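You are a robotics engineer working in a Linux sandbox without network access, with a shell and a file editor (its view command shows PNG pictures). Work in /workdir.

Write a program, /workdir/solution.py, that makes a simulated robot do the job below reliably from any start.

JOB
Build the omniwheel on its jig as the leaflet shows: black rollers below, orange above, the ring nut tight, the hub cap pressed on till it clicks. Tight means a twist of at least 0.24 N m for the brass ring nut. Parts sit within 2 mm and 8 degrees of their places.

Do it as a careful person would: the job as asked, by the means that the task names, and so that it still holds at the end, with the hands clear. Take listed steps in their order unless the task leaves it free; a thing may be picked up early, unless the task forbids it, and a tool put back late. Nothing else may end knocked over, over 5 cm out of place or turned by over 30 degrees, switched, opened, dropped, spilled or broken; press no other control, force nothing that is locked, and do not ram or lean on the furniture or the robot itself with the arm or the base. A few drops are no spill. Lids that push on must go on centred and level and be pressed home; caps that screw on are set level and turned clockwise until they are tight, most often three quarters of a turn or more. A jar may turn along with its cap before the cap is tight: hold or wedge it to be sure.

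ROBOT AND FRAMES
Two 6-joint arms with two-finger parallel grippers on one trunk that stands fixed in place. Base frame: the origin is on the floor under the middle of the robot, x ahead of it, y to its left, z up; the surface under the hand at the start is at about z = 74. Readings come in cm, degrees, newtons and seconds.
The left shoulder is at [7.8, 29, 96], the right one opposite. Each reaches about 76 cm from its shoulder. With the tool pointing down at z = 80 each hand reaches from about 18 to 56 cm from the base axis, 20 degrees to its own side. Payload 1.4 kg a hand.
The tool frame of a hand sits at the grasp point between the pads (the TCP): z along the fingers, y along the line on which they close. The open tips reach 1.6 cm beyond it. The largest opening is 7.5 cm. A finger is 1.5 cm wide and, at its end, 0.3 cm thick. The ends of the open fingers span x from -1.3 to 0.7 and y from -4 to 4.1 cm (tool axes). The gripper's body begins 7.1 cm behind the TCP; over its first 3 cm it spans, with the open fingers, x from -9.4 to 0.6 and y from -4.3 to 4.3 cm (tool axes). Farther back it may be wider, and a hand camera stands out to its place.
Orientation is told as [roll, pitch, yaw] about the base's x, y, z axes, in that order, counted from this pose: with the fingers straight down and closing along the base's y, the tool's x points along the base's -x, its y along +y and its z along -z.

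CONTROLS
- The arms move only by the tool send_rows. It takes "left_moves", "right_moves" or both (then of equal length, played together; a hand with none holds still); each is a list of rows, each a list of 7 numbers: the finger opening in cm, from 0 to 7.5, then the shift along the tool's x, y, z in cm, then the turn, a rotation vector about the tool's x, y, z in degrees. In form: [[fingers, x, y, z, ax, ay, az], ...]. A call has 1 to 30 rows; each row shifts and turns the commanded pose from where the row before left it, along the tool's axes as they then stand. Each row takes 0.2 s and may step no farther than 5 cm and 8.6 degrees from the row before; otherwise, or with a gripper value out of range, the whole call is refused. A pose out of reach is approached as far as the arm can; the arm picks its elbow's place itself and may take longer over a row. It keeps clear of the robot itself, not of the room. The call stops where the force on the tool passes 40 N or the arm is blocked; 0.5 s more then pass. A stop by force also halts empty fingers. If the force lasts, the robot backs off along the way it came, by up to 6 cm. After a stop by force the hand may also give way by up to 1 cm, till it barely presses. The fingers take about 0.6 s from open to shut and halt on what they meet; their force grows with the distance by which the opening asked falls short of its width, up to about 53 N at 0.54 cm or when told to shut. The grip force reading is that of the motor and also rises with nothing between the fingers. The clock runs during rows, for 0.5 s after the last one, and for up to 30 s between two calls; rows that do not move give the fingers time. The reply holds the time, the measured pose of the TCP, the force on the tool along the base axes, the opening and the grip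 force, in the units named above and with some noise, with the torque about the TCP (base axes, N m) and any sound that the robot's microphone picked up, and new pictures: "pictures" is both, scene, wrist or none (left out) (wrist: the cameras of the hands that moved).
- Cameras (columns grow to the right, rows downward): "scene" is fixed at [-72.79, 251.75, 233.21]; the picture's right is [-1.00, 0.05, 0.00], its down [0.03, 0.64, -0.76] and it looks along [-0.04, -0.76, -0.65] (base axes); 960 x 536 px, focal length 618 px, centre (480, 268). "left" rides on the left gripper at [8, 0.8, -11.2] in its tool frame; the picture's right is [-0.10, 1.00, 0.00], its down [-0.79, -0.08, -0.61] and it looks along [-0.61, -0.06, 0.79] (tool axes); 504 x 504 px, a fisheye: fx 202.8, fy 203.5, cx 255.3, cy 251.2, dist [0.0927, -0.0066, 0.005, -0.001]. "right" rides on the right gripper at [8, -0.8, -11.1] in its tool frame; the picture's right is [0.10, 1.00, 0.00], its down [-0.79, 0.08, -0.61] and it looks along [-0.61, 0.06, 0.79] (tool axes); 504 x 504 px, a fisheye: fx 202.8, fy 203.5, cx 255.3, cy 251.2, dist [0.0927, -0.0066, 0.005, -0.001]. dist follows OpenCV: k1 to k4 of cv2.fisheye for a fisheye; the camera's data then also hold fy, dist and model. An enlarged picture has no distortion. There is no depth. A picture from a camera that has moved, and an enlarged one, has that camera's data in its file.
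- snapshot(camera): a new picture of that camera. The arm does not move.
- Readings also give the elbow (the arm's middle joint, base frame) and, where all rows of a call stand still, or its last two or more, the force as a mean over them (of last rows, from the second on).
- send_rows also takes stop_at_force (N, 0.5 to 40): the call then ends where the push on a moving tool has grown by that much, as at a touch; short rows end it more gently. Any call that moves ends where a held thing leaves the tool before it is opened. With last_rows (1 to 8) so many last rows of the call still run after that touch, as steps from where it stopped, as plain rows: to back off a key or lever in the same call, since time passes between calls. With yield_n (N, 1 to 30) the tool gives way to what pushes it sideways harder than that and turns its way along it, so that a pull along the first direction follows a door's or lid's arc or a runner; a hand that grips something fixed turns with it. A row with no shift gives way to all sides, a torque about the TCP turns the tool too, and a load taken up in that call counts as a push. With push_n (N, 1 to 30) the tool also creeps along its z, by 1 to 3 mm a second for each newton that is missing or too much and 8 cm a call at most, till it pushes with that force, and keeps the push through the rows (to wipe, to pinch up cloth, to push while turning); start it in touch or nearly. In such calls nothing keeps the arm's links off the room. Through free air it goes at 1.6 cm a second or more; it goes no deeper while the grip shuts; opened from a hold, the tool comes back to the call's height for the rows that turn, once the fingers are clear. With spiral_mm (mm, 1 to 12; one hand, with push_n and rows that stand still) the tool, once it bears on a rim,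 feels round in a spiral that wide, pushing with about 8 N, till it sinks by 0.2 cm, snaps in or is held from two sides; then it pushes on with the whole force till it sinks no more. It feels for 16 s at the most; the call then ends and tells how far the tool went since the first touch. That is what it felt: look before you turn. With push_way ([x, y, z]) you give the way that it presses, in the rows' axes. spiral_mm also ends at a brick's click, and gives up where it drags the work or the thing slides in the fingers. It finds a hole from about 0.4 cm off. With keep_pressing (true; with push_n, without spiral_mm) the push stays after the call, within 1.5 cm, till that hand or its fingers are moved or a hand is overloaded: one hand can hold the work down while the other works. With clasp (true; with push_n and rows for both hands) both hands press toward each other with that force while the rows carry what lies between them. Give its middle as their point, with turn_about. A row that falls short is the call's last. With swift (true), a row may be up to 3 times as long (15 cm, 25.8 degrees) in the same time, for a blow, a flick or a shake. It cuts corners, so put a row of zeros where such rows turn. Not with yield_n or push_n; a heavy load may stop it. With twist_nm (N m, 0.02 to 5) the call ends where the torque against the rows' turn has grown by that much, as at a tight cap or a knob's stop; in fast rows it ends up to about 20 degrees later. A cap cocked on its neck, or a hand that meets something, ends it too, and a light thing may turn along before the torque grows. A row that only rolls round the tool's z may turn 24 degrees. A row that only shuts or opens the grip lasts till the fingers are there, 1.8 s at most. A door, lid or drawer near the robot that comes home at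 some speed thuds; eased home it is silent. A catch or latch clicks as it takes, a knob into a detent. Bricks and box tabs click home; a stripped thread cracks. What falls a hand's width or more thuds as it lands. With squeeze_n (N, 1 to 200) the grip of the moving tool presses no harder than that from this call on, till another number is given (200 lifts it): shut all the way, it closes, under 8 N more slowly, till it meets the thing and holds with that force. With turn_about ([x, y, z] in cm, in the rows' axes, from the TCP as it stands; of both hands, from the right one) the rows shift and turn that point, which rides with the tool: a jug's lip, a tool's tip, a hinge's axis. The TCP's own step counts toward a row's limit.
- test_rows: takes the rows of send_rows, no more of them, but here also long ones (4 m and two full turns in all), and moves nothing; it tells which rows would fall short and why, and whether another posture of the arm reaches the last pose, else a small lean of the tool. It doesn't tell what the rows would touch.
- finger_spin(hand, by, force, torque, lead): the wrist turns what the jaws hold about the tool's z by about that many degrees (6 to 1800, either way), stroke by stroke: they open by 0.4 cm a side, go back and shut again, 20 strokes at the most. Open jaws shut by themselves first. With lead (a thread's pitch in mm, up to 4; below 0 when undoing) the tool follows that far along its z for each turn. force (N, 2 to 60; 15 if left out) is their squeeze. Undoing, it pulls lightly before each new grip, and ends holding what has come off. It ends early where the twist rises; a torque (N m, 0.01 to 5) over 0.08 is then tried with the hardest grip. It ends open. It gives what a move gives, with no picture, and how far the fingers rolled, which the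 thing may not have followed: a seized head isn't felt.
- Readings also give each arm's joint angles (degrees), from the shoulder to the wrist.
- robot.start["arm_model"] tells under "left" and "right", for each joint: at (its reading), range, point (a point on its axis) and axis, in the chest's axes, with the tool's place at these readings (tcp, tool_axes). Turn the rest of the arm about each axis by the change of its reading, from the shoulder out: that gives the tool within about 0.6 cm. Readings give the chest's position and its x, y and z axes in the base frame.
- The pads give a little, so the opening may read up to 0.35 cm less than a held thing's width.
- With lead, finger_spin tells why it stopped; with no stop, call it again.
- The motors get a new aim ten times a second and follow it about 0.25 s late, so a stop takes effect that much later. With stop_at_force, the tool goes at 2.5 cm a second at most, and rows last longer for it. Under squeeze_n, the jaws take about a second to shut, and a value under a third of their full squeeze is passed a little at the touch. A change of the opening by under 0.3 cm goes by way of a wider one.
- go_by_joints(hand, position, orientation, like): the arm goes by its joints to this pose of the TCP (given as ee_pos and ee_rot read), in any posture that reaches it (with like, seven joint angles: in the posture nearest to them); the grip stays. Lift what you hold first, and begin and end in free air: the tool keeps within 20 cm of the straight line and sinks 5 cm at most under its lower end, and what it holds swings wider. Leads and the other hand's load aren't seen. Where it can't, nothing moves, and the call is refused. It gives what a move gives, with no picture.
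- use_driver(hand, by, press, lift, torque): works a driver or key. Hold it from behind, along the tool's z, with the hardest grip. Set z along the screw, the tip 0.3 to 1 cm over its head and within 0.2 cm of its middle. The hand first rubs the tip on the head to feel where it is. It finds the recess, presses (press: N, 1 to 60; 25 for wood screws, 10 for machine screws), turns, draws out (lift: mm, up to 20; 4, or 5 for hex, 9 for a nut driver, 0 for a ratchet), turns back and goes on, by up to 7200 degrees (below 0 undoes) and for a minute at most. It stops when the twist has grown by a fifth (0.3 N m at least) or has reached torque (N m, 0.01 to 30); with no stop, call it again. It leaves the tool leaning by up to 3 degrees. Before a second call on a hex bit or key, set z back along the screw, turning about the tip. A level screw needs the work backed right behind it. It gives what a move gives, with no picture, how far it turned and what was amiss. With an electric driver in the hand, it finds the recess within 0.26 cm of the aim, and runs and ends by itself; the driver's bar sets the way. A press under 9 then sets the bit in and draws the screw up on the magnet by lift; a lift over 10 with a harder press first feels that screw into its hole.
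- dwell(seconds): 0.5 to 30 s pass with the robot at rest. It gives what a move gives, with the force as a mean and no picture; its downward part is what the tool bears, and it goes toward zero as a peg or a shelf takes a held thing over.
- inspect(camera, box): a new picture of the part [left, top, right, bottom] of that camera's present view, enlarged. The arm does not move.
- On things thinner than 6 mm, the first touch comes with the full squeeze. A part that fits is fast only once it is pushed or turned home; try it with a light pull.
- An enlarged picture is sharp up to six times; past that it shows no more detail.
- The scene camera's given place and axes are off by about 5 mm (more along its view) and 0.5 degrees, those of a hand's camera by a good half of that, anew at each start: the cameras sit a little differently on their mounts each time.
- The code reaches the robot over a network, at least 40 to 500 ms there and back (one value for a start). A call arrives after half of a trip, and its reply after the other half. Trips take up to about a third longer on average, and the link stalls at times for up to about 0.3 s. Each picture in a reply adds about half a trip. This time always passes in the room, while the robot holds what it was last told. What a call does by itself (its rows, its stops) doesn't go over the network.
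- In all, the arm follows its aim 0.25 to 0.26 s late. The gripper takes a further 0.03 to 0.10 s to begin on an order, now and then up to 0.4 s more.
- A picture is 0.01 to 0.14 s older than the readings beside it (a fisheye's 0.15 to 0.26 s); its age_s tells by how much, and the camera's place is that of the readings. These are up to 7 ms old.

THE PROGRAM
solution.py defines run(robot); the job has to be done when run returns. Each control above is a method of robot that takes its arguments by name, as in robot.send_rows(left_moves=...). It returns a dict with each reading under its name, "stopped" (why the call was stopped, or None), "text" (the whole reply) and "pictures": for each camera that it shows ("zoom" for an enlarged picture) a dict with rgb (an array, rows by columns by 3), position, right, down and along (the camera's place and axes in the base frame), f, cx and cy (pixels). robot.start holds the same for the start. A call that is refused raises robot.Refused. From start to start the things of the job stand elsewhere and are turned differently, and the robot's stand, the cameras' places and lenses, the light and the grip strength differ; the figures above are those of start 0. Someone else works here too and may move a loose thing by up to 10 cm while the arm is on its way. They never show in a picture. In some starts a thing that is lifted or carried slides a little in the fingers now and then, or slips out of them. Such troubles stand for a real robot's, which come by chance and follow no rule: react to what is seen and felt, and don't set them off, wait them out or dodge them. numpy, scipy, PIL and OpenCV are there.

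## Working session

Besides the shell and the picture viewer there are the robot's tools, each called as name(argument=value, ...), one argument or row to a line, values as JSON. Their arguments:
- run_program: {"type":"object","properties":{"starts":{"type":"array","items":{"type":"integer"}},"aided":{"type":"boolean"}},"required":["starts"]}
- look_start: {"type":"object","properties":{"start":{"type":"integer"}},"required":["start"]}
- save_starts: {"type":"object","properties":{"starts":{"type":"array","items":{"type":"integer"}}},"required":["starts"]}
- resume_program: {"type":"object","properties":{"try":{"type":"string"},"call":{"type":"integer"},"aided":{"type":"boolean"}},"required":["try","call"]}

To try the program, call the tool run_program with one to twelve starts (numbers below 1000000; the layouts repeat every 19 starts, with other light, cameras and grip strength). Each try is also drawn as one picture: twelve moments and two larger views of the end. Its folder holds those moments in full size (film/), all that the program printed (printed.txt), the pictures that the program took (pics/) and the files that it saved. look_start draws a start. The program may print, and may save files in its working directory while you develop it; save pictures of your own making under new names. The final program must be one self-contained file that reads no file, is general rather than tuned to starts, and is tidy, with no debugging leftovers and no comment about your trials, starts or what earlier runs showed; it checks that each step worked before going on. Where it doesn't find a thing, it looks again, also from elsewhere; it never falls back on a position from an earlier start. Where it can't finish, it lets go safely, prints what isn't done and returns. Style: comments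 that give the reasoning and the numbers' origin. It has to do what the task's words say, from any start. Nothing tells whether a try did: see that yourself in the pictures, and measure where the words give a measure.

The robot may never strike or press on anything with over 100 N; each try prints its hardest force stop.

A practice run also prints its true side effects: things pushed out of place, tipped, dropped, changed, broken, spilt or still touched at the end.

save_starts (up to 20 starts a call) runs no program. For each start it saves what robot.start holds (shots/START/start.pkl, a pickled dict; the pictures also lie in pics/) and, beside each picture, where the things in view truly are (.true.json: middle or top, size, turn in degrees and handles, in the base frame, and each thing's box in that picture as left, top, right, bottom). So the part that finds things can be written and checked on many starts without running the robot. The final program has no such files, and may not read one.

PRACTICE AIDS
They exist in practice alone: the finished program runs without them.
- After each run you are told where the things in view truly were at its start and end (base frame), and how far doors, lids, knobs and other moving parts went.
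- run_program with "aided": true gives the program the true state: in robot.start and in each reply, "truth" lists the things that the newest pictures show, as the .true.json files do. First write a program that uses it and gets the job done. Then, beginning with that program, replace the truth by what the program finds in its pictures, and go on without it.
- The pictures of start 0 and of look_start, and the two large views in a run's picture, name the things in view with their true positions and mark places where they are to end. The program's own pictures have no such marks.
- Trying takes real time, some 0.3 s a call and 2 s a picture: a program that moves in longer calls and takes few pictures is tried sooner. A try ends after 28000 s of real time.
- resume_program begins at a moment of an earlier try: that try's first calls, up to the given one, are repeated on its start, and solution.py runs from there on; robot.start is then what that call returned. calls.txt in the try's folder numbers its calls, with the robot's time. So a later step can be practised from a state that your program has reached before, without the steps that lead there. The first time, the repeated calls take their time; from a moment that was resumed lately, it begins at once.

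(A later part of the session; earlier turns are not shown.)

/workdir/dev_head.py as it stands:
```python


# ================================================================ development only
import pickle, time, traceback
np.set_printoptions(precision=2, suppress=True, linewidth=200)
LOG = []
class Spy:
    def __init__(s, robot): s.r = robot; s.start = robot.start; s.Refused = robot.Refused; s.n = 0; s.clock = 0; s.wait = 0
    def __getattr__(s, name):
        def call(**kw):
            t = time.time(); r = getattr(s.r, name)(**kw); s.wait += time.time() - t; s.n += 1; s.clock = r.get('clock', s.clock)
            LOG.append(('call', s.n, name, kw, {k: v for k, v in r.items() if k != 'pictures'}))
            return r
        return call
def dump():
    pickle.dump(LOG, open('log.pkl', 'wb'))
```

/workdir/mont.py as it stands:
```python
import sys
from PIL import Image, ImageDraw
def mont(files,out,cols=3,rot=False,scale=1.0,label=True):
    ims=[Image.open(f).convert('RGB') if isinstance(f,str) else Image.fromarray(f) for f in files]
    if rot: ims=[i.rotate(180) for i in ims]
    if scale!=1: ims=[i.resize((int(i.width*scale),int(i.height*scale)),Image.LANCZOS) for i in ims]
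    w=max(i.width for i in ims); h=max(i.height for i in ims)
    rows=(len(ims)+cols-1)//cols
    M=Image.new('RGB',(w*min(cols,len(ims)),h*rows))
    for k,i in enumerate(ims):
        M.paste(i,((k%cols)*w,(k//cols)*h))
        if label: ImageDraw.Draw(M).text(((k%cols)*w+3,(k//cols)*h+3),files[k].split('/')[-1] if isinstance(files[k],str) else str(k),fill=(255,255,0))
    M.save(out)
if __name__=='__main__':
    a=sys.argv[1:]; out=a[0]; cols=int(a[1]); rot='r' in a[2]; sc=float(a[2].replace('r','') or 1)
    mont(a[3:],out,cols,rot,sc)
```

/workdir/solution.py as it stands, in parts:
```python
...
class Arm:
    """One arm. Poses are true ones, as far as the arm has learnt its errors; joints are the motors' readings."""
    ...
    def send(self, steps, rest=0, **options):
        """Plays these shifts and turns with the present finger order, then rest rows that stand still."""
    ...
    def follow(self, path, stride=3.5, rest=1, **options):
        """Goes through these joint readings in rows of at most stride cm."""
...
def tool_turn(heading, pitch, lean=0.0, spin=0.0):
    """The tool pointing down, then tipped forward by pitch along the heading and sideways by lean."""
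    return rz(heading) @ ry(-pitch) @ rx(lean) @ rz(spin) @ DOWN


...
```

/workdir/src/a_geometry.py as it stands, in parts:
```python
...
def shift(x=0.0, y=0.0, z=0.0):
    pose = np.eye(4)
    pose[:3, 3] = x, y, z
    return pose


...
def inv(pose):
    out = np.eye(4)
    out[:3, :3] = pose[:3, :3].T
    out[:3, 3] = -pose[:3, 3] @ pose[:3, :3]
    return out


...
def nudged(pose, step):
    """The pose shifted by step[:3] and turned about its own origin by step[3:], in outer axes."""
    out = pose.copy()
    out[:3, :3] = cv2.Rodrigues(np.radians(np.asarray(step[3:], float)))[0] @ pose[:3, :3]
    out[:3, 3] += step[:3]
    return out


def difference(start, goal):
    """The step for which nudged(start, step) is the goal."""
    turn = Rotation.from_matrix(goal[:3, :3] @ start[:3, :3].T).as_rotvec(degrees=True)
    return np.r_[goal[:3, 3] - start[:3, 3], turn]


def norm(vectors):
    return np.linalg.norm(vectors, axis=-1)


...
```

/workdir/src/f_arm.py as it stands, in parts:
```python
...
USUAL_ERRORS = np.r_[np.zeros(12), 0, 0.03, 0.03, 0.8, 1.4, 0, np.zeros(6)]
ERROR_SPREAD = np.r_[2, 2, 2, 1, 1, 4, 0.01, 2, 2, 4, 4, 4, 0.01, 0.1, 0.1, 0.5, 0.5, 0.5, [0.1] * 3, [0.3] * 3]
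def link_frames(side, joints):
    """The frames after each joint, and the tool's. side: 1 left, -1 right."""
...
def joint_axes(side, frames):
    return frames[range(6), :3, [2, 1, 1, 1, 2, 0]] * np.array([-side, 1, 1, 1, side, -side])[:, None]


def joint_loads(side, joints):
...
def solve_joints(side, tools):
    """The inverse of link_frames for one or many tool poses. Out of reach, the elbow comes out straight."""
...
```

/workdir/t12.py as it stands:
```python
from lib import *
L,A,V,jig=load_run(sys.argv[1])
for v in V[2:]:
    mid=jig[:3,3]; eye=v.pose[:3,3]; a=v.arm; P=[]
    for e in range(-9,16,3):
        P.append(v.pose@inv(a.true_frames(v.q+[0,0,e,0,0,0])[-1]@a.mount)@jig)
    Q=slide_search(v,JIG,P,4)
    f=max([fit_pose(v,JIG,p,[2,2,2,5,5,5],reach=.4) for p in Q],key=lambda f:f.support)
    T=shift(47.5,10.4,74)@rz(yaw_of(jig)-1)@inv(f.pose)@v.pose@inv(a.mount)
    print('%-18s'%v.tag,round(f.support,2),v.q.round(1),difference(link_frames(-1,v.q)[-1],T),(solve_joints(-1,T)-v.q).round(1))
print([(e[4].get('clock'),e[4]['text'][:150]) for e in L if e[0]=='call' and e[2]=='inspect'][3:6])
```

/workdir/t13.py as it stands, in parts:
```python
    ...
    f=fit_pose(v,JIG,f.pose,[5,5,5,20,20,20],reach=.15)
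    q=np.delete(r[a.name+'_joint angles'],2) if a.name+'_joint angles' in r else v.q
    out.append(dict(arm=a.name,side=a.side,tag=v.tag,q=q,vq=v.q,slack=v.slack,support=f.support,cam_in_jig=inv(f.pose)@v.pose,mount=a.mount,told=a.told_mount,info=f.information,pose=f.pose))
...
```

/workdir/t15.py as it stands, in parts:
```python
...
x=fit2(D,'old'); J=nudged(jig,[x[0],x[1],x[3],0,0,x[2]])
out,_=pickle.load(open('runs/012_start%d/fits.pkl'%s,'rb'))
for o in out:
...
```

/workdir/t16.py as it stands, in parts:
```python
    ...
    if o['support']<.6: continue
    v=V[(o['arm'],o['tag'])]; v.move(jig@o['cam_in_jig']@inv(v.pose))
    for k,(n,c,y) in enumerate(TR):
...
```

```bash
cd /workdir && cat > t17.py <<'EOF'
from lib import *
from scipy.optimize import least_squares
def jac(s,q):
    F=link_frames(s,q); a=joint_axes(s,F); return np.c_[np.radians(np.cross(a,F[-1,:3,3]-F[:6,:3,3])),a].T
def model(kind,p,o):
    s=o['side']; q=o['vq']+[o['slack'],0,0,0,0,0]; b=shift(6,30*s,96); d=p[6:12]+p[12:18]*o['L']; H=nudged(np.eye(4),p[18:24])
    G=nudged(b,p[:6])@inv(b)@link_frames(s,q+d)[-1]
    if kind=='old': return G@H
    if kind=='newton':
        q=q+d; return link_frames(s,q+np.linalg.solve(jac(s,q),difference(link_frames(s,q)[-1],G)))[-1]@H
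SPR=ERROR_SPREAD.copy(); SPR[3:5]=float(os.environ.get('T',1))
for s in map(int,sys.argv[1:]):
    J=shift(48,{0:10,30:10,23:0}[s],74)
    out,_=pickle.load(open('runs/012_start%d/fits.pkl'%s,'rb')); st=pickle.load(open('shots/%d/start.pkl'%(s%19),'rb'))
    for side,name in ((1,'left'),(-1,'right')):
      for kind in ('old','newton'):
        D=[o for o in out if o['support']>.6 and o['side']==side and (kind!='old' or o['q'][2]>44)]
        for o in D: o['T']=o['cam_in_jig']@inv(o['mount']); o['L']=joint_loads(side,o['vq'])
        f=lambda p: np.array([difference(J,model(kind,p,o)@inv(o['T'])) for o in D])
        x=least_squares(lambda p:np.r_[(f(p)/np.repeat([.07,.2],3)).ravel(),(p-USUAL_ERRORS)/SPR],USUAL_ERRORS,loss='soft_l1',f_scale=2,max_nfev=25).x
        r=f(x); print(s,name,kind,1.48*np.median(np.abs(r),0)); print('    ',x)
        if kind=='newton':
            print('     e:',[round(float(norm(e[:3])),2) for o,e in zip(D,r) if o['tag'][0]=='e'])
            q=np.delete(st[name+'_joint angles'],2); o=dict(side=side,vq=q,slack=0,L=joint_loads(side,q))
            print('     start',q,difference(link_frames(side,q)[-1],model(kind,x,o)))
EOF
python t17.py 0 23 > my/d.txt & python t17.py 30; wait; cat my/d.txt
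```

```text
30 left old [0.1  0.07 0.14 0.32 0.36 0.09]
     [-0.84 -0.1   0.5   0.31 -1.26 -0.1   0.    0.95 -0.17 -2.34  0.07 -1.09  0.    0.05  0.08  0.31  1.22  0.06  0.06 -0.   -0.08 -0.06 -0.46  0.01]
30 left newton [0.11 0.07 0.17 0.34 0.32 0.08]
     [-0.73 -0.13  0.63  0.47 -1.21 -0.1  -0.    0.54  0.45 -2.65 -0.03 -1.06 -0.    0.08  0.04  0.36  1.29 -0.    0.07 -0.02 -0.07 -0.12 -0.5   0.02]
     e: [0.11, 0.2, 0.18, 0.22, 0.15, 0.12, 0.18, 0.17, 0.21, 0.12]
     start [12.5  8.6 92.1 79.7 89.7 12.4] [-0.03 -0.31  0.3   0.36 -2.61 -1.18]
30 right old [0.05 0.06 0.05 0.12 0.14 0.12]
     [-3.37 -0.19  0.86  0.47 -0.76  0.56  0.    1.48 -0.99 -7.09  2.47  0.55  0.    0.02  0.01  0.49  0.75 -0.13  0.15 -0.03  0.15 -0.07 -0.48  0.02]
30 right newton [0.09 0.09 0.07 0.13 0.16 0.14]
     [-3.06 -0.01  1.32  0.06 -0.55  0.64  0.    0.59 -0.23 -7.87  2.23  0.74  0.    0.03  0.1   0.46  1.1  -0.18  0.12 -0.02  0.13 -0.   -0.47  0.02]
     e: [0.09, 0.05, 0.09, 0.08, 0.11, 0.12, 0.23, 0.04, 0.11, 0.12]
     start [-25.6   5.3 102.7  71.3  90.9 -25.4] [-0.42 -1.53  0.58 -4.81 -6.27 -0.26]
0 left old [0.06 0.1  0.15 0.26 0.18 0.1 ]
     [-0.26 -0.06  0.21  0.02 -0.92  0.01 -0.    0.89 -0.36 -0.4  -0.07 -2.19  0.    0.03  0.03  0.35  1.6  -0.09  0.04 -0.01  0.01 -0.03 -0.35  0.02]
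0 left newton [0.14 0.09 0.2  0.24 0.17 0.13]
     [-0.32 -0.07  0.47 -0.   -1.04  0.04 -0.    1.18 -0.23 -0.95 -0.07 -2.21  0.    0.04  0.06  0.32  1.66 -0.13  0.04 -0.02  0.02 -0.04 -0.38  0.03]
     e: [0.08, 0.15, 0.3, 0.27, 0.24, 0.22, 0.23, 0.27, 0.28, 0.14]
     start [28.6 11.8 95.2 73.2 89.7 28.6] [-0.06 -0.07  0.1   0.3  -0.84 -2.2 ]
0 right old [0.03 0.06 0.05 0.17 0.12 0.06]
     [ 1.69 -0.13 -0.07  0.08 -1.11 -0.13 -0.    1.56 -0.43  4.71 -0.15 -1.72 -0.    0.01 -0.03  0.56  0.9  -0.04  0.1  -0.05  0.06 -0.3  -0.33  0.03]
0 right newton [0.05 0.07 0.05 0.17 0.13 0.1 ]
     [ 1.59 -0.12 -0.2   0.15 -1.21 -0.16 -0.    1.78 -0.52  4.7  -0.14 -1.74 -0.   -0.   -0.04  0.59  0.74 -0.08  0.04 -0.05  0.02 -0.29 -0.24  0.02]
     e: [0.08, 0.1, 0.02, 0.05, 0.07, 0.1, 0.15, 0.07, 0.1, 0.13]
     start [30.2 14.2 92.2 73.1 89.7 30. ] [ 0.13 -1.23  0.14 -2.37  3.71  1.52]
23 left old [0.04 0.05 0.05 0.12 0.15 0.05]
     [ 0.65  0.3   0.18 -0.11 -0.85 -0.19  0.    1.09  0.01  1.64  0.4   0.56  0.    0.   -0.03  0.76  0.97 -0.02  0.09 -0.02  0.12 -0.14 -0.35  0.01]
23 left newton [0.06 0.04 0.06 0.1  0.15 0.06]
     [ 0.62  0.3   0.23 -0.13 -0.92 -0.17 -0.    1.34  0.04  1.53  0.39  0.56  0.   -0.   -0.05  0.78  0.9  -0.01  0.1  -0.02  0.12 -0.16 -0.39  0.01]
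     e: [0.03, 0.05, 0.06, 0.1, 0.08, 0.06, 0.11, 0.07, 0.05, 0.03]
     start [31.8 17.3 88.1 74.5 90.2 31.8] [-0.    0.59  0.07  1.88  0.84  0.38]
23 right old [0.09 0.09 0.05 0.13 0.14 0.08]
     [ 1.16 -0.09  0.08 -0.15 -1.04  0.11  0.    1.34 -0.41  3.43  0.02 -2.4  -0.    0.01 -0.02  0.73  1.14  0.17 -0.   -0.    0.08 -0.15 -0.39 -0.01]
23 right newton [0.1  0.08 0.13 0.22 0.24 0.05]
     [ 1.37  0.02 -0.15 -0.32 -0.78  0.11  0.    0.25  0.15  3.76  0.01 -2.39  0.    0.04 -0.09  0.77  1.09  0.13 -0.07 -0.02  0.02 -0.18 -0.28 -0.  ]
     e: [0.12, 0.08, 0.14, 0.23, 0.19, 0.19, 0.2, 0.19, 0.18, 0.15]
     start [14.7 11.5 95.5 72.8 89.7 14.7] [-0.04 -0.52  0.33 -1.16  2.95  2.48]
```

```bash
cd /workdir && ls -d runs/01[01]*; cat > t18.py <<'EOF'
from lib import *
for s in (30,0,23):
    J=shift(48,{0:10,30:10,23:0}[s],74)
    out,_=pickle.load(open('runs/012_start%d/fits.pkl'%s,'rb'))
    for o in out:
        if o['tag'][:3] in('e80','e55','e40','e33','e26') and o['side']<0: print(s,o['tag'],o['vq'].round(1),(solve_joints(-1,J@o['cam_in_jig']@inv(o['mount']))-o['vq']).round(1))
for d in sorted(_g.glob('runs/011_start30')) if 0 else []: pass
EOF
python t18.py; sed -i 's/shift(47.5,10.4,74)@rz(yaw_of(jig)-1)/shift(48,10,74)/' t12.py; python t12.py runs/011_start30 | cut -c1-170 | head -40; tail -22 x3.py
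```

```text
runs/010_start30
runs/011_start30
30 e80 @226.8 [45.1 33.7 79.6 47.3 90.2  0. ] [ 3.3 -5.5  7.4 -9.   3.8  3.1]
30 e55 @239.2 [45.1 46.4 53.4 60.5 89.9 -0.1] [  3.3  -7.6  12.  -11.7   3.8   2.9]
30 e40 @251.1 [45.1 53.5 39.3 67.4 90.   0.2] [  3.2 -10.1  17.4 -14.5   3.7   2.8]
30 e33 @256.9 [45.1 55.7 35.4 69.3 90.  -0.3] [  3.2 -11.6  20.5 -16.2   3.7   2.8]
30 e26 @262.7 [45.1 58.4 26.7 72.9 90.   0. ] [  3.1 -15.7  28.9 -20.4   3.7   2.7]
30 e40 @268.7 [45.1 54.8 37.9 68.6 90.2 -0.1] [  3.1 -10.5  18.3 -15.    3.6   2.8]
30 e55 @275.0 [45.1 45.2 53.9 59.9 89.9 -0.1] [  3.2  -7.3  11.5 -11.4   3.9   2.9]
0 e80 @199.8 [44.4 33.3 79.3 47.4 90.2 -0.2] [-2.   3.  -4.   6.  -0.3 -3.5]
0 e55 @210.9 [44.4 45.5 55.2 59.5 90.1  0.1] [-1.8  4.1 -6.1  7.1 -0.2 -3.4]
0 e40 @221.5 [44.3 53.8 38.3 68.1 90.1 -0. ] [-1.6  5.5 -9.   8.6  0.  -3.2]
0 e33 @226.7 [44.2 56.3 33.  70.6 89.9 -0. ] [-1.5  5.7 -9.5  8.9  0.1 -3.2]
0 e26 @232.1 [44.4 60.6 23.6 74.1 90.4 -0. ] [-1.6 -2.   6.4  0.6 -0.  -3.2]
0 e40 @237.7 [44.3 52.2 40.1 67.4 90.1  0.1] [-1.5  5.5 -8.9  8.6 -0.1 -3.3]
0 e55 @243.3 [44.4 45.1 54.7 59.7 90.   0.1] [-1.6  4.1 -6.2  7.1 -0.2 -3.4]
23 e80 @189.5 [34.6 33.1 79.8 47.2 90.2 -0.1] [-0.9  2.5 -3.5  4.7  0.2 -3.4]
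23 e55 @200.2 [34.6 45.6 55.  59.4 89.9 -0.2] [-0.7  2.9 -4.4  4.9  0.4 -3.3]
23 e40 @210.2 [34.7 53.  39.6 67.2 90.1 -0.1] [ -0.6  13.5 -25.8  17.5   0.7  -3.2]
23 e33 @215.2 [34.7 56.3 32.2 71.  90.1 -0.1] [ -0.6   9.9 -18.4  13.7   0.7  -3.2]
23 e26 @220.1 [34.6 60.2 26.7 73.6 90.1 -0.1] [ -0.4   7.2 -12.9  10.9   0.7  -3.2]
23 e40 @225.3 [34.6 52.2 41.2 66.1 90.  -0.1] [ -0.4  14.3 -27.4  18.4   0.7  -3.2]
23 e55 @230.7 [34.7 45.4 55.3 59.4 90.  -0.1] [-0.5  3.2 -4.9  5.3  0.5 -3.2]
D @12.7            0.77 [41.3 26.4 95.8 24.4 86.8 -2. ] [-0.85  1.37  1.83  3.61 -6.45 -1.59] [ 3.2 -5.4  6.6 -8.5  4.2  2.7]
A0 @22.0           0.75 [41.7 24.7 97.8 20.7 88.3 -2.7] [-4.13 -1.75 -1.61  0.34 -2.96 -1.48] [  3.3  -8.4  16.9 -10.9   4.3   2.7]
A1 @22.0           0.74 [41.7 25.2 97.9 21.7 88.3 -2.7] [-3.11 -0.75 -1.37 -0.3  -2.57 -1.41] [ 3.3 -5.4 11.9 -8.1  4.4  2.7]
A2 @22.0           0.77 [41.7 25.2 97.5 21.8 88.3 -2.7] [-1.28  1.09  1.39  3.17 -5.79 -1.52] [ 3.3 -5.3  7.4 -8.4  4.3  2.7]
A3 @22.0           0.77 [41.8 25.2 97.5 21.8 88.3 -2.7] [-0.96  1.39  1.93  3.79 -6.36 -1.55] [ 3.3 -5.3  6.5 -8.4  4.3  2.7]
A4 @22.0           0.77 [41.7 25.2 97.4 21.8 88.3 -2.7] [-0.97  1.39  1.93  3.79 -6.36 -1.55] [ 3.3 -5.3  6.5 -8.4  4.3  2.7]
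A still @27.6      0.77 [41.8 25.2 97.4 21.8 88.3 -2.7] [-0.97  1.39  1.92  3.79 -6.37 -1.55] [ 3.3 -5.3  6.6 -8.5  4.3  2.7]
B still @37.5      0.75 [42.2 27.7 95.  28.8 84.2  0.5] [-0.84  1.47  1.55  3.41 -6.55 -1.39] [ 3.3 -5.3  6.7 -8.7  4.3  2.9]
C35 @46.1          0.76 [42.1 26.9 98.1 23.9 87.3 -1.7] [-1.15  1.07  1.29  2.82 -5.82 -1.37] [ 3.2 -5.2  7.1 -8.1  4.2  2.7]
C45 @54.8          0.77 [42.  27.  94.6 26.1 86.4 -1.1] [-0.89  1.43  1.77  3.61 -6.4  -1.47] [ 3.2 -5.3  6.6 -8.5  4.2  2.7]
C60 @63.1          0.76 [41.9 27.1 95.5 25.2 86.5 -1.1] [-0.91  1.47  1.77  3.6  -6.41 -1.42] [ 3.3 -5.3  6.6 -8.5  4.2  2.7]
long rest @74.7    0.77 [41.6 24.8 97.1 21.7 88.9 -3.1] [-0.95  1.32  1.99  3.81 -6.33 -1.58] [ 3.2 -5.4  6.5 -8.3  4.2  2.6]
E @77.6            0.79 [44.8 63.9 13.8 75.5 88.7  0.7] [  0.64   3.72   7.22   8.1  -11.44  -2.02] [ 3.4 -5.9  0.  -7.8  5.3  3. ]
E still @79.1      0.8 [44.8 63.  13.8 74.7 88.7  0.6] [  0.28   3.48   6.59   8.43 -11.71  -2.17] [  3.6 -12.1  13.8 -15.8   5.5   3.1]
E dwell @83.6      0.73 [44.9 63.2 13.8 74.9 88.7  0.7] [-1.21  1.78  1.36  1.35 -5.5  -1.87] [  3.5 -12.2  22.2 -14.6   5.4   3.1]
F @86.0            0.68 [44.9 42.1 45.9 56.9 88.   0.9] [-2.95 -0.67 -4.26 -1.25 -1.47 -1.89] [  3.   -9.6  25.6 -16.1   4.4   2.9]
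F still @87.6      0.69 [44.9 42.6 45.8 57.8 88.   1. ] [-1.87  0.54 -2.35  0.1  -2.83 -1.87] [  3.   -7.   18.  -13.    4.4   2.9]
[(None, '2.10 times; it has an f, cx and cy of its own'), (None, '2.08 times; it has an f, cx and cy of its own'), (None, '2.21 times; it has an f, cx and cy of its own')
        P = peaks(ring_mean(d, 3.5, 5) + ring_mean(g, 7.5, 9) * .5 - ring_mean(g, 0, 5) + .5 * ring_mean(s, 0, 3), 4, .5)[0]
        v = arm.zoom((P + [0, 0, 1], 9.5)); keep('jig', arm, v)
        eye = v.pose[:3, 3]
        Q = slide_search(v, JIG, [shift(*(eye + (P - eye) * k)) @ rz(y) for y in range(-90, 90, 6) for k in (.93, 1, 1.07)], 2)
        f = max([fit_pose(v, JIG, p, [2, 2, 2, 5, 5, 10], reach=.4) for p in Q], key=lambda f: f.support)
        if jig is None: jig = shift(*f.pose[:2, 3], TABLE_Z) @ rz(yaw_of(f.pose))
        print('jig', round(f.support, 2), f.pose[:3, 3], difference(jig, f.pose)); arm.learn(f.pose, jig)
        mid = jig[:3, 3] + [0, 0, 1]
        def cal(tag):
            v = arm.zoom((mid + [2, 2, 0], 13)); keep('%s @%.1f' % (tag, robot.clock), arm, v)
        D = looking_at(arm, mid, 30, 40)
        def stretch(e, h=-8): arm.follow([np.array([h, 56 - (e - 23) / 2, e, 70 - (e - 23) / 2, 88, 1.])], rest=2)
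        go(arm, D); cal('D')
        stretch(23); go(arm, D)
        for k in range(5): cal('A%d' % k); time.sleep(.4)
        arm.send([], 1); cal('A still')
        stretch(23); go(arm, D); arm.send([], 1); cal('B still')
        for e in (35, 45, 60): stretch(e); go(arm, D); cal('C%d' % e)
        stretch(23); arm.follow([arm.joints_for(D)], rest=14); cal('long rest')
        stretch(23, 45); cal('E'); arm.send([], 1); cal('E still'); arm.read(robot.dwell(seconds=3)); cal('E dwell')
        stretch(45, 45); cal('F'); arm.send([], 1); cal('F still')
        LOG.append(('arm', arm.name, arm.errors, arm.mount, arm.sightings, jig))
```

```bash
cd /workdir && cat > x5.py <<'EOF'
def main(robot):
    arm = Arm(robot, 'left')
    T = shift(48, 10, 84) @ tool_turn(-25, 0)
    Arm(robot, 'right').follow([np.array([-30, 5, 100, 70, 90, 0.])])
    arm.follow([solve_joints(1, T)], rest=2)
    def show(tag, r, p0): print('%-14s t=%.1f' % (tag, r['clock']), (np.array(r['left_ee_pos']) - p0) @ T[:3, :3], np.array(r['left_ee_rot']), np.delete(r['left_joint angles'], 2), np.array(r['left_wrist_force']), r['left_ft_torque'])
    p0 = T[:3, 3]
    for k in range(6): show('dwell', robot.dwell(seconds=.5), p0)
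    for ax in range(3):
        for d in (.05, .05, .05, .05, .1, .1, -.05, -.05, -.05, -.05, -.1, -.1, .3, -.3):
            row = [7.5, 0, 0, 0, 0, 0, 0]; row[1 + ax] = d
            r = robot.send_rows(left_moves=[row]); a = (np.array(r['left_ee_pos']) - p0) @ T[:3, :3]
            r = robot.dwell(seconds=1.5); show('ax%d %+.2f %+.2f' % (ax, d, a[ax]), r, p0)
    for k in range(4): show('still', robot.send_rows(left_moves=[[7.5, 0, 0, 0, 0, 0, 0]] * 3), p0)
EOF
cat src/[a-y]_*.py dev_head.py x5.py > solution.py
```

```text
(no output)
```

run_program(
  starts=[0],
)

```text
start 0: the program crashed; ended at 0 s after 0 calls; force stops 0; side effects: none; picture: runs/014_start0/film.png
truly, at the start (base frame, cm): wheel hub middle [60.4, 8.2, 78.2], turned -154.0 degrees; grey lower disc middle [74.6, 32.0, 74.6], turned -1.0 degrees; white middle disc middle [60.3, 24.7, 75.1], turned 103.0 degrees; blue top disc middle [60.0, -1.3, 75.3], turned -87.0 degrees; black barrel roller middle [35.8, 6.2, 75.0], turned 169.0 degrees; black barrel roller middle [59.1, 36.0, 75.0], turned -117.0 degrees; black barrel roller middle [52.9, 11.5, 75.8], turned -1.0 degrees; black barrel roller middle [58.8, 15.4, 75.0], turned 119.0 degrees; black barrel roller middle [57.5, 41.9, 75.0], turned -35.0 degrees; orange barrel roller middle [70.1, -1.9, 75.0], turned -172.0 degrees; orange barrel roller middle [51.3, -28.9, 75.0], turned 74.0 degrees; orange barrel roller middle [57.0, -17.2, 75.0], turned -19.0 degrees; orange barrel roller middle [33.8, -14.8, 75.0], turned -138.0 degrees; orange barrel roller middle [59.0, -27.6, 75.0], turned 57.0 degrees; orange barrel roller middle [38.8, 10.9, 75.0], turned -120.0 degrees; brass ring nut middle [50.1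, -19.3, 74.4], turned -64.0 degrees
truly, at the end (base frame, cm): wheel hub middle [60.4, 8.2, 78.2], turned -154.0 degrees; grey lower disc middle [74.6, 32.0, 74.6], turned -1.0 degrees; white middle disc middle [60.3, 24.7, 75.1], turned 103.0 degrees; blue top disc middle [60.0, -1.3, 75.3], turned -87.0 degrees; black barrel roller middle [35.8, 6.2, 75.0], turned 169.0 degrees; black barrel roller middle [59.1, 36.0, 75.0], turned -117.0 degrees; black barrel roller middle [52.9, 11.5, 75.8], turned -1.0 degrees; black barrel roller middle [58.8, 15.4, 75.0], turned 119.0 degrees; black barrel roller middle [57.5, 41.9, 75.0], turned -35.0 degrees; orange barrel roller middle [70.1, -1.9, 75.0], turned -172.0 degrees; orange barrel roller middle [51.3, -28.9, 75.0], turned 74.0 degrees; orange barrel roller middle [57.0, -17.2, 75.0], turned -19.0 degrees; orange barrel roller middle [33.8, -14.8, 75.0], turned -138.0 degrees; orange barrel roller middle [59.0, -27.6, 75.0], turned 57.0 degrees; orange barrel roller middle [38.8, 10.9, 75.0], turned -120.0 degrees; brass ring nut middle [50.1, -19.3, 74.4], turned -64.0 degrees
Traceback (most recent call last):
KeyError: 'run'
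```

```bash
cd /workdir && head -5 x4.py > dev_run.py && cat src/[a-y]_*.py dev_head.py dev_run.py x5.py > solution.py && grep -n "^def run" solution.py
```

```text
847:def run(robot):
```

run_program(
  starts=[0],
)

```text
start 0: the program ran to its end; ended at 144 s after 96 calls; force stops 0; side effects: none; picture: runs/015_start0/film.png
truly, at the start (base frame, cm): wheel hub middle [60.4, 8.2, 78.2], turned -154.0 degrees; grey lower disc middle [74.6, 32.0, 74.6], turned -1.0 degrees; white middle disc middle [60.3, 24.7, 75.1], turned 103.0 degrees; blue top disc middle [60.0, -1.3, 75.3], turned -87.0 degrees; black barrel roller middle [35.8, 6.2, 75.0], turned 169.0 degrees; black barrel roller middle [59.1, 36.0, 75.0], turned -117.0 degrees; black barrel roller middle [52.9, 11.5, 75.8], turned -1.0 degrees; black barrel roller middle [58.8, 15.4, 75.0], turned 119.0 degrees; black barrel roller middle [57.5, 41.9, 75.0], turned -35.0 degrees; orange barrel roller middle [70.1, -1.9, 75.0], turned -172.0 degrees; orange barrel roller middle [51.3, -28.9, 75.0], turned 74.0 degrees; orange barrel roller middle [57.0, -17.2, 75.0], turned -19.0 degrees; orange barrel roller middle [33.8, -14.8, 75.0], turned -138.0 degrees; orange barrel roller middle [59.0, -27.6, 75.0], turned 57.0 degrees; orange barrel roller middle [38.8, 10.9, 75.0], turned -120.0 degrees; brass ring nut middle [50.1, -19.3, 74.4], turned -64.0 degrees
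truly, at the end (base frame, cm): wheel hub middle [60.4, 8.2, 78.2], turned -154.0 degrees; grey lower disc middle [74.6, 32.0, 74.6], turned -1.0 degrees; white middle disc middle [60.3, 24.7, 75.1], turned 103.0 degrees; blue top disc middle [60.0, -1.3, 75.3], turned -87.0 degrees; black barrel roller middle [35.8, 6.2, 75.0], turned 169.0 degrees; black barrel roller middle [52.9, 11.5, 75.8], turned -1.0 degrees; black barrel roller middle [58.8, 15.4, 75.0], turned 119.0 degrees; black barrel roller middle [46.3, -0.6, 75.0], turned -13.0 degrees; black barrel roller middle [57.5, 41.9, 75.0], turned -35.0 degrees; orange barrel roller middle [70.1, -1.9, 75.0], turned -172.0 degrees; orange barrel roller middle [51.3, -28.9, 75.0], turned 74.0 degrees; orange barrel roller middle [57.0, -17.2, 75.0], turned -19.0 degrees; orange barrel roller middle [33.8, -14.8, 75.0], turned -138.0 degrees; orange barrel roller middle [59.0, -27.6, 75.0], turned 57.0 degrees; orange barrel roller middle [38.8, 10.9, 75.0], turned -120.0 degrees; brass ring nut middle [50.1, -19.3, 74.4], turned -64.0 degrees
] [1.4 0.  0.7] [-0.01, 0.02, 0.0]
ax1 -0.30 +0.06 t=96.8 [-0.02  0.07 -0.09] [  0.   -0.1 -25.1] [25.3 63.6 39.2 77.  90.   0.3] [0.9 0.2 0.2] [0.01, 0.04, -0.04]
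ax2 +0.05 -0.05 t=99.8 [-0.02  0.03 -0.08] [  0.   -0.1 -25.1] [25.4 63.7 39.2 77.  90.   0.3] [-1.8  0.5  0.8] [-0.01, -0.01, 0.0]
ax2 +0.05 -0.08 t=102.8 [-0.02  0.02 -0.08] [  0.   -0.1 -25.1] [25.4 63.7 39.2 77.  90.   0.3] [-1.8  0.5  0.2] [0.0, -0.01, 0.0]
ax2 +0.05 -0.08 t=105.8 [-0.02  0.02 -0.07] [  0.   -0.1 -25.1] [25.4 63.7 39.2 77.  90.   0.3] [-1.9  1.5 -0.2] [0.03, 0.03, 0.01]
ax2 +0.05 +0.02 t=108.8 [0.02 0.08 0.08] [  0.    0.  -25.1] [25.4 63.7 39.6 76.7 90.   0.3] [ 0.9 -1.   0.6] [0.03, -0.01, -0.06]
ax2 +0.10 +0.12 t=111.8 [0.01 0.04 0.16] [  0.   -0.1 -25.1] [25.4 63.7 39.7 76.5 90.   0.3] [0.6 0.6 0.7] [0.0, 0.02, -0.02]
ax2 +0.10 +0.21 t=114.8 [0.   0.05 0.21] [  0.   -0.1 -25.1] [25.4 63.7 39.9 76.4 90.   0.3] [ 1.  -0.6  0.1] [0.02, 0.04, 0.02]
ax2 -0.05 +0.21 t=117.8 [0.03 0.06 0.22] [  0.    0.  -25.1] [25.4 63.7 39.9 76.4 90.   0.3] [ 0.2 -0.6  1. ] [-0.03, -0.01, 0.0]
ax2 -0.05 +0.22 t=120.9 [0.03 0.06 0.22] [  0.    0.  -25.1] [25.4 63.7 39.9 76.4 90.   0.3] [1.1 0.6 0.5] [0.04, -0.02, -0.02]
ax2 -0.05 +0.21 t=123.9 [0.04 0.01 0.2 ] [  0.    0.  -25.1] [25.4 63.7 39.8 76.5 90.   0.3] [-1.9  0.1 -0.5] [-0.04, -0.01, 0.02]
ax2 -0.05 +0.19 t=126.9 [0.03 0.04 0.2 ] [  0.    0.  -25.1] [25.4 63.7 39.8 76.5 90.   0.3] [0.8 0.  0. ] [0.05, 0.01, 0.01]
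ax2 -0.10 +0.19 t=129.9 [0.06 0.05 0.19] [  0.    0.  -25.1] [25.4 63.7 39.8 76.5 90.   0.3] [-1.2  0.9 -0.3] [-0.02, 0.01, 0.02]
ax2 -0.10 +0.14 t=132.9 [0.05 0.02 0.13] [  0.    0.1 -25.1] [25.4 63.7 39.7 76.7 90.   0.3] [ 0.3  1.2 -0.3] [-0.03, -0.03, -0.02]
ax2 +0.30 +0.17 t=135.9 [0.03 0.02 0.13] [  0.    0.  -25.1] [25.4 63.7 39.7 76.7 90.   0.3] [-0.3  0.  -0.5] [-0.01, 0.01, 0.0]
ax2 -0.30 +0.02 t=138.9 [0.04 0.02 0.05] [  0.    0.  -25.1] [25.4 63.7 39.5 76.9 90.   0.3] [-1.5  0.7 -0.1] [-0.01, 0.01, -0.03]
still          t=140.2 [0.04 0.02 0.05] [  0.    0.  -25.1] [25.4 63.7 39.5 76.9 90.   0.3] [-0.5  0.5 -0.9] [0.02, -0.01, 0.0]
still          t=141.5 [0.04 0.02 0.04] [  0.    0.  -25.1] [25.4 63.7 39.5 76.9 90.   0.3] [-1.   0.2 -0.1] [-0.05, -0.02, -0.02]
still          t=142.7 [0.04 0.01 0.04] [  0.    0.  -25.1] [25.4 63.7 39.4 76.9 90.   0.3] [-0.4  0.5 -1.1] [-0.02, -0.04, -0.02]
still          t=144.0 [0.04 0.01 0.04] [  0.    0.  -25.1] [25.4 63.7 39.4 76.9 90.   0.3] [-0.8  1.1 -1.3] [0.03, -0.01, 0.0]
```

```bash
cd /workdir && head -36 runs/015_start0/printed.txt | cut -c1-125; python - <<'EOF'
import pickle
L=pickle.load(open('/workdir/runs/015_start0/log.pkl','rb'))
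print(L[1][4]['text']); print(L[-1][4].keys())
EOF
```

```text
dwell          t=6.4 [ 0.11 -0.25 -0.16] [ -0.1  -0.2 -25. ] [25.7 62.9 40.5 76.4 89.9  0.7] [ 1.4 -1.1  0.3] [-0.02, 0.01, 0
dwell          t=7.6 [ 0.12 -0.26 -0.16] [ -0.1  -0.2 -25. ] [25.7 62.9 40.5 76.4 89.9  0.7] [ 1.2 -0.6 -0.2] [-0.02, -0.01, 
dwell          t=8.8 [ 0.13 -0.25 -0.15] [ -0.1  -0.2 -25. ] [25.7 62.9 40.5 76.4 89.9  0.7] [ 2.  -0.5 -0.2] [0.02, 0.0, 0.0
dwell          t=9.9 [ 0.13 -0.25 -0.15] [ -0.1  -0.2 -25. ] [25.7 62.9 40.6 76.4 89.9  0.7] [ 1.3 -0.9  0.7] [0.02, 0.03, 0.
dwell          t=11.1 [ 0.13 -0.25 -0.15] [ -0.1  -0.2 -25. ] [25.7 62.9 40.6 76.4 89.9  0.7] [ 0.4 -0.5  1. ] [0.03, 0.03, 0
dwell          t=12.2 [ 0.13 -0.25 -0.15] [ -0.1  -0.2 -25. ] [25.7 62.9 40.6 76.4 89.9  0.7] [ 1.6 -0.6 -0.2] [0.0, 0.06, 0.
ax0 +0.05 +0.13 t=15.2 [ 0.13 -0.24 -0.14] [ -0.1  -0.2 -25. ] [25.7 62.9 40.6 76.4 89.9  0.7] [ 0.6 -0.5 -0.7] [0.03, -0.01,
ax0 +0.05 +0.14 t=18.2 [ 0.13 -0.16 -0.14] [ -0.1  -0.2 -25. ] [25.6 62.9 40.5 76.5 89.9  0.6] [-2.2  1.5  0.5] [-0.03, 0.05,
ax0 +0.05 +0.12 t=21.2 [ 0.12 -0.14 -0.14] [ -0.1  -0.2 -24.9] [25.6 62.9 40.5 76.5 89.9  0.6] [-1.4 -0.2 -0.8] [0.0, 0.03, 0
ax0 +0.05 +0.12 t=24.2 [ 0.11 -0.14 -0.14] [ -0.1  -0.2 -24.9] [25.6 62.9 40.5 76.5 89.9  0.6] [-1.7  1.1  0.1] [0.0, 0.0, 0.
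ax0 +0.10 +0.28 t=27.3 [ 0.29 -0.13  0.15] [  0.    0.2 -24.9] [25.6 62.9 41.3 76.1 89.9  0.6] [ 0.3 -0.7 -0.7] [-0.02, 0.02,
ax0 +0.10 +0.35 t=30.4 [ 0.44 -0.08  0.35] [  0.    0.5 -25. ] [25.5 62.7 42.  75.7 89.9  0.5] [ 2.6 -1.   0. ] [-0.01, 0.0, 
ax0 -0.05 +0.47 t=33.4 [ 0.44 -0.1   0.35] [  0.    0.5 -25. ] [25.5 62.7 42.  75.7 90.   0.5] [ 0.  -0.3 -1. ] [-0.01, 0.0, 
ax0 -0.05 +0.43 t=36.4 [ 0.43 -0.1   0.34] [  0.    0.5 -25. ] [25.5 62.7 42.  75.7 90.   0.5] [ 0.3  0.1 -1. ] [0.02, 0.01, 
ax0 -0.05 +0.43 t=39.4 [ 0.42 -0.1   0.33] [  0.    0.5 -25. ] [25.5 62.7 42.  75.7 90.   0.5] [-0.8 -0.4 -0.9] [-0.01, 0.02,
ax0 -0.05 +0.42 t=42.4 [ 0.41 -0.09  0.32] [  0.    0.4 -25. ] [25.5 62.7 42.  75.7 90.   0.5] [-0.2  0.7 -0.1] [0.01, 0.0, 0
ax0 -0.10 +0.15 t=45.4 [ 0.14 -0.08 -0.02] [  0.   -0.2 -25. ] [25.5 62.8 41.  76.1 90.   0.5] [-1.6  0.1 -0.3] [-0.02, 0.0, 
ax0 -0.10 +0.00 t=48.5 [-0.02 -0.1  -0.14] [  0.   -0.4 -25. ] [25.5 63.2 39.9 76.5 90.   0.5] [-2.8  1.7  0.1] [0.0, -0.01, 
ax0 +0.30 +0.44 t=51.5 [ 0.47 -0.06  0.51] [  0.    0.8 -25. ] [25.5 63.1 41.8 75.9 90.   0.5] [ 2.2 -1.2  0. ] [0.01, 0.05, 
ax0 -0.30 +0.07 t=54.5 [-0.05 -0.08 -0.11] [  0.   -0.4 -25. ] [25.5 63.3 39.7 76.6 90.   0.5] [-2.4  1.2  0.3] [-0.01, -0.03
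ax1 +0.05 -0.08 t=57.5 [-0.06 -0.07 -0.11] [  0.   -0.4 -25. ] [25.5 63.3 39.7 76.6 90.   0.5] [-1.8  0.4  0.1] [-0.03, 0.02,
ax1 +0.05 -0.07 t=60.5 [-0.06 -0.07 -0.11] [  0.   -0.4 -25. ] [25.5 63.4 39.7 76.6 90.   0.5] [-1.4  1.1  0.4] [-0.01, 0.01,
ax1 +0.05 -0.03 t=63.5 [-0.03  0.   -0.14] [  0.   -0.3 -25. ] [25.4 63.4 39.6 76.7 90.   0.5] [-2.5  1.3  0.2] [-0.04, -0.02
ax1 +0.05 +0.03 t=66.5 [-0.04  0.03 -0.14] [  0.   -0.3 -25. ] [25.4 63.4 39.6 76.7 90.   0.4] [-1.6  0.5 -1.1] [-0.01, -0.04
ax1 +0.10 +0.16 t=69.7 [ 0.01  0.15 -0.1 ] [  0.   -0.2 -25. ] [25.3 63.4 39.7 76.7 90.   0.3] [-0.8  0.8 -0.3] [-0.02, -0.02
ax1 +0.10 +0.30 t=72.7 [-0.    0.3  -0.09] [  0.   -0.2 -25. ] [25.1 63.4 39.7 76.7 90.   0.1] [-2.2  0.3 -0.1] [-0.02, 0.0, 
ax1 -0.05 +0.28 t=75.7 [-0.    0.28 -0.09] [  0.   -0.2 -25. ] [25.1 63.4 39.7 76.7 90.   0.1] [-1.3  0.5  0.8] [-0.02, 0.0, 
ax1 -0.05 +0.28 t=78.7 [-0.01  0.28 -0.09] [  0.   -0.2 -25. ] [25.1 63.4 39.7 76.7 90.   0.1] [-1.7  0.7 -0.3] [0.0, -0.01, 
ax1 -0.05 +0.20 t=81.7 [-0.05  0.21 -0.14] [  0.   -0.3 -25. ] [25.2 63.4 39.5 76.8 90.   0.1] [-0.7  0.2  0.4] [0.0, -0.01, 
ax1 -0.05 +0.20 t=84.7 [-0.09  0.19 -0.19] [  0.   -0.3 -25.1] [25.2 63.6 38.9 77.1 90.   0.1] [-2.3  0.9 -0.4] [0.01, 0.0, 0
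ax1 -0.10 +0.06 t=87.7 [-0.07  0.1  -0.16] [  0.   -0.3 -25.1] [25.3 63.6 39.  77.1 90.   0.2] [0.5 0.4 0.5] [0.0, 0.0, -0.02
ax1 -0.10 +0.03 t=90.7 [-0.06  0.04 -0.16] [  0.   -0.3 -25.1] [25.4 63.6 39.  77.1 90.   0.3] [-0.6  1.4  0.5] [-0.03, -0.01
ax1 +0.30 +0.29 t=93.7 [-0.02  0.24 -0.1 ] [  0.   -0.2 -24.9] [25.2 63.6 39.2 77.  90.   0.2] [1.4 0.  0.7] [-0.01, 0.02, 0.
ax1 -0.30 +0.06 t=96.8 [-0.02  0.07 -0.09] [  0.   -0.1 -25.1] [25.3 63.6 39.2 77.  90.   0.3] [0.9 0.2 0.2] [0.01, 0.04, -0.
ax2 +0.05 -0.05 t=99.8 [-0.02  0.03 -0.08] [  0.   -0.1 -25.1] [25.4 63.7 39.2 77.  90.   0.3] [-1.8  0.5  0.8] [-0.01, -0.01
ax2 +0.05 -0.08 t=102.8 [-0.02  0.02 -0.08] [  0.   -0.1 -25.1] [25.4 63.7 39.2 77.  90.   0.3] [-1.8  0.5  0.2] [0.0, -0.01,
clock: 5.3
left_ee_pos: [47.85, 9.8, 84.22]
left_ee_rot: [-0.1, -0.4, -25.0]
left_wrist_force: [6.4, -3.3, 0.9]
left_mean force: [-1.37, 0.72, -0.23]
left_ft_torque: [0.02, 0.04, 0.0]
left_finger_gap: 7.49
left_gripper_force: 0.0
left_joint angles: [25.7, 62.8, 0.0, 40.4, 76.4, 89.9, 0.7]
left_elbow: [29.04, 19.18, 108.01]
right_ee_pos: [29.55, -43.48, 97.31]
right_ee_rot: [0.0, -4.7, -30.3]
right_wrist_force: [-0.1, -1.8, 0.6]
right_mean force: [0.27, 0.04, -0.07]
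right_ft_torque: [-0.04, 0.03, -0.03]
right_finger_gap: 7.5
right_gripper_force: 0.1
right_joint angles: [-29.9, 5.1, 0.0, 100.2, 70.0, 90.0, 0.4]
right_elbow: [9.79, -32.41, 122.34]
left joints allow a turn about the tool's z of: [120.0, -120.0]
chest position: [-0.0, 0.01, 96.01]
chest axes: [[1.0, 0.0, 0.0], [0.0, 1.0, 0.0], [0.0, 0.0, 1.0]]
dict_keys(['stopped', 'text', 'clock', 'left_ee_pos', 'left_ee_rot', 'left_wrist_force', 'left_mean force', 'left_ft_torque', 'left_finger_gap', 'left_gripper_force', 'left_joint angles', 'left_elbow', 'right_ee_pos', 'right_ee_rot', 'right_wrist_force', 'right_mean force', 'right_ft_torque', 'right_finger_gap', 'right_gripper_force', 'right_joint angles', 'right_elbow', "left joints allow a turn about the tool's z of", 'chest position', 'chest axes'])
```

```bash
cd /workdir && cat > x5.py <<'EOF'
def main(robot):
    arm = Arm(robot, 'left')
    T = shift(48, 5, 90) @ tool_turn(-30, 28)
    Arm(robot, 'right').follow([np.array([-30, 5, 100, 70, 90, 0.])])
    q0 = solve_joints(1, T); arm.follow([q0], rest=2)
    rng = np.random.default_rng(0); cmd = q0.copy(); out = []
    def play(qs, rest):
        F = [link_frames(1, q)[-1] for q in qs]
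        arm.send([difference(np.eye(4), inv(a) @ b) for a, b in zip(F, F[1:])], rest)
    for k in range(130):
        size = rng.choice([.08, .15, .3, .6, 1.5]); new = cmd + rng.normal(size=6) * size - .1 * size * (cmd - q0)
        mode = 0 if k < 70 else 1 + k % 3
        qs = list(np.linspace(cmd, new, 2 + int(size * 1.4)))
        w = np.array([.5, .6, -.9, .3, 0, 0])
        if mode == 1: qs += [new + w * a for a in (1, -1, .8, -.8, .6, -.6, .4, -.4, 0)]
        if mode == 2: qs += [new + w * a for a in (.8, .8, -.65, -.65, .5, .5, -.35, -.35, 0)]
        play(qs, 6 if mode == 3 else 1); cmd = new; out.append((mode, cmd.copy(), arm.joints.copy(), arm.force, arm.torque))
    LOG.append(('out', out))
EOF
cat src/[a-y]_*.py dev_head.py dev_run.py x5.py > solution.py
```

```text
(no output)
```

run_program(
  starts=[0,30],
)

```text
start 0: the program ran to its end; ended at 249 s after 132 calls; force stops 0; side effects: none; picture: runs/016_start0/film.png
truly, at the start (base frame, cm): wheel hub middle [60.4, 8.2, 78.2], turned -154.0 degrees; grey lower disc middle [74.6, 32.0, 74.6], turned -1.0 degrees; white middle disc middle [60.3, 24.7, 75.1], turned 103.0 degrees; blue top disc middle [60.0, -1.3, 75.3], turned -87.0 degrees; black barrel roller middle [35.8, 6.2, 75.0], turned 169.0 degrees; black barrel roller middle [59.1, 36.0, 75.0], turned -117.0 degrees; black barrel roller middle [52.9, 11.5, 75.8], turned -1.0 degrees; black barrel roller middle [58.8, 15.4, 75.0], turned 119.0 degrees; black barrel roller middle [57.5, 41.9, 75.0], turned -35.0 degrees; orange barrel roller middle [70.1, -1.9, 75.0], turned -172.0 degrees; orange barrel roller middle [51.3, -28.9, 75.0], turned 74.0 degrees; orange barrel roller middle [57.0, -17.2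, 75.0], turned -19.0 degrees; orange barrel roller middle [33.8, -14.8, 75.0], turned -138.0 degrees; orange barrel roller middle [59.0, -27.6, 75.0], turned 57.0 degrees; orange barrel roller middle [38.8, 10.9, 75.0], turned -120.0 degrees; brass ring nut middle [50.1, -19.3, 74.4], turned -64.0 degrees
truly, at the end (base frame, cm): wheel hub middle [60.4, 8.2, 78.2], turned -154.0 degrees; grey lower disc middle [74.6, 32.0, 74.6], turned -1.0 degrees; white middle disc middle [60.3, 24.7, 75.1], turned 103.0 degrees; blue top disc middle [60.0, -1.3, 75.3], turned -87.0 degrees; black barrel roller middle [35.8, 6.2, 75.0], turned 169.0 degrees; black barrel roller middle [52.9, 11.5, 75.8], turned -1.0 degrees; black barrel roller middle [58.8, 15.4, 75.0], turned 119.0 degrees; black barrel roller middle [46.3, -0.6, 75.0], turned -13.0 degrees; black barrel roller middle [57.5, 41.9, 75.0], turned -35.0 degrees; orange barrel roller middle [70.1, -1.9, 75.0], turned -172.0 degrees; orange barrel roller middle [51.3, -28.9, 75.0], turned 74.0 degrees; orange barrel roller middle [57.0, -17.2, 75.0], turned -19.0 degrees; orange barrel roller middle [33.8, -14.8, 75.0], turned -138.0 degrees; orange barrel roller middle [59.0, -27.6, 75.0], turned 57.0 degrees; orange barrel roller middle [38.8, 10.9, 75.0], turned -120.0 degrees; brass ring nut middle [50.1, -19.3, 74.4], turned -64.0 degrees

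start 30: the program ran to its end; ended at 273 s after 132 calls; force stops 0; side effects: none; picture: runs/016_start30/film.png
truly, at the start (base frame, cm): wheel hub middle [39.2, 18.4, 78.2], turned 170.0 degrees; grey lower disc middle [64.6, 34.4, 74.6], turned -86.0 degrees; white middle disc middle [60.3, 19.4, 75.1], turned -86.0 degrees; blue top disc middle [58.7, -3.7, 75.3], turned -179.0 degrees; black barrel roller middle [55.6, 37.8, 75.0], turned -110.0 degrees; black barrel roller middle [70.1, 11.4, 75.0], turned -47.0 degrees; black barrel roller middle [47.0, 14.0, 75.8], turned 29.0 degrees; black barrel roller middle [39.0, 41.5, 75.0], turned 88.0 degrees; black barrel roller middle [56.0, 31.2, 75.0], turned -139.0 degrees; black barrel roller middle [64.5, 9.0, 75.0], turned -100.0 degrees; orange barrel roller middle [37.7, -10.6, 75.0], turned 159.0 degrees; orange barrel roller middle [62.0, -27.8, 75.0], turned 173.0 degrees; orange barrel roller middle [55.4, -21.9, 75.0], turned 102.0 degrees; orange barrel roller middle [58.3, 8.9, 75.0], turned -133.0 degrees; orange barrel roller middle [60.1, -12.8, 75.0], turned -90.0 degrees; brass ring nut middle [49.9, -25.1, 74.4], turned 95.0 degrees
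truly, at the end (base frame, cm): wheel hub middle [39.2, 18.4, 78.2], turned 170.0 degrees; grey lower disc middle [64.6, 34.4, 74.6], turned -86.0 degrees; white middle disc middle [60.3, 19.4, 75.1], turned -86.0 degrees; blue top disc middle [58.7, -3.7, 75.3], turned -179.0 degrees; black barrel roller middle [55.6, 37.8, 75.0], turned -110.0 degrees; black barrel roller middle [70.1, 11.4, 75.0], turned -47.0 degrees; black barrel roller middle [47.0, 14.0, 75.8], turned 29.0 degrees; black barrel roller middle [39.0, 41.5, 75.0], turned 88.0 degrees; black barrel roller middle [64.5, 9.0, 75.0], turned -100.0 degrees; orange barrel roller middle [68.7, -2.9, 75.0], turned 41.0 degrees; orange barrel roller middle [37.7, -10.6, 75.0], turned 159.0 degrees; orange barrel roller middle [62.0, -27.8, 75.0], turned 173.0 degrees; orange barrel roller middle [55.4, -21.9, 75.0], turned 102.0 degrees; orange barrel roller middle [58.3, 8.9, 75.0], turned -133.0 degrees; orange barrel roller middle [60.1, -12.8, 75.0], turned -90.0 degrees; brass ring nut middle [49.9, -25.1, 74.4], turned 95.0 degrees
```

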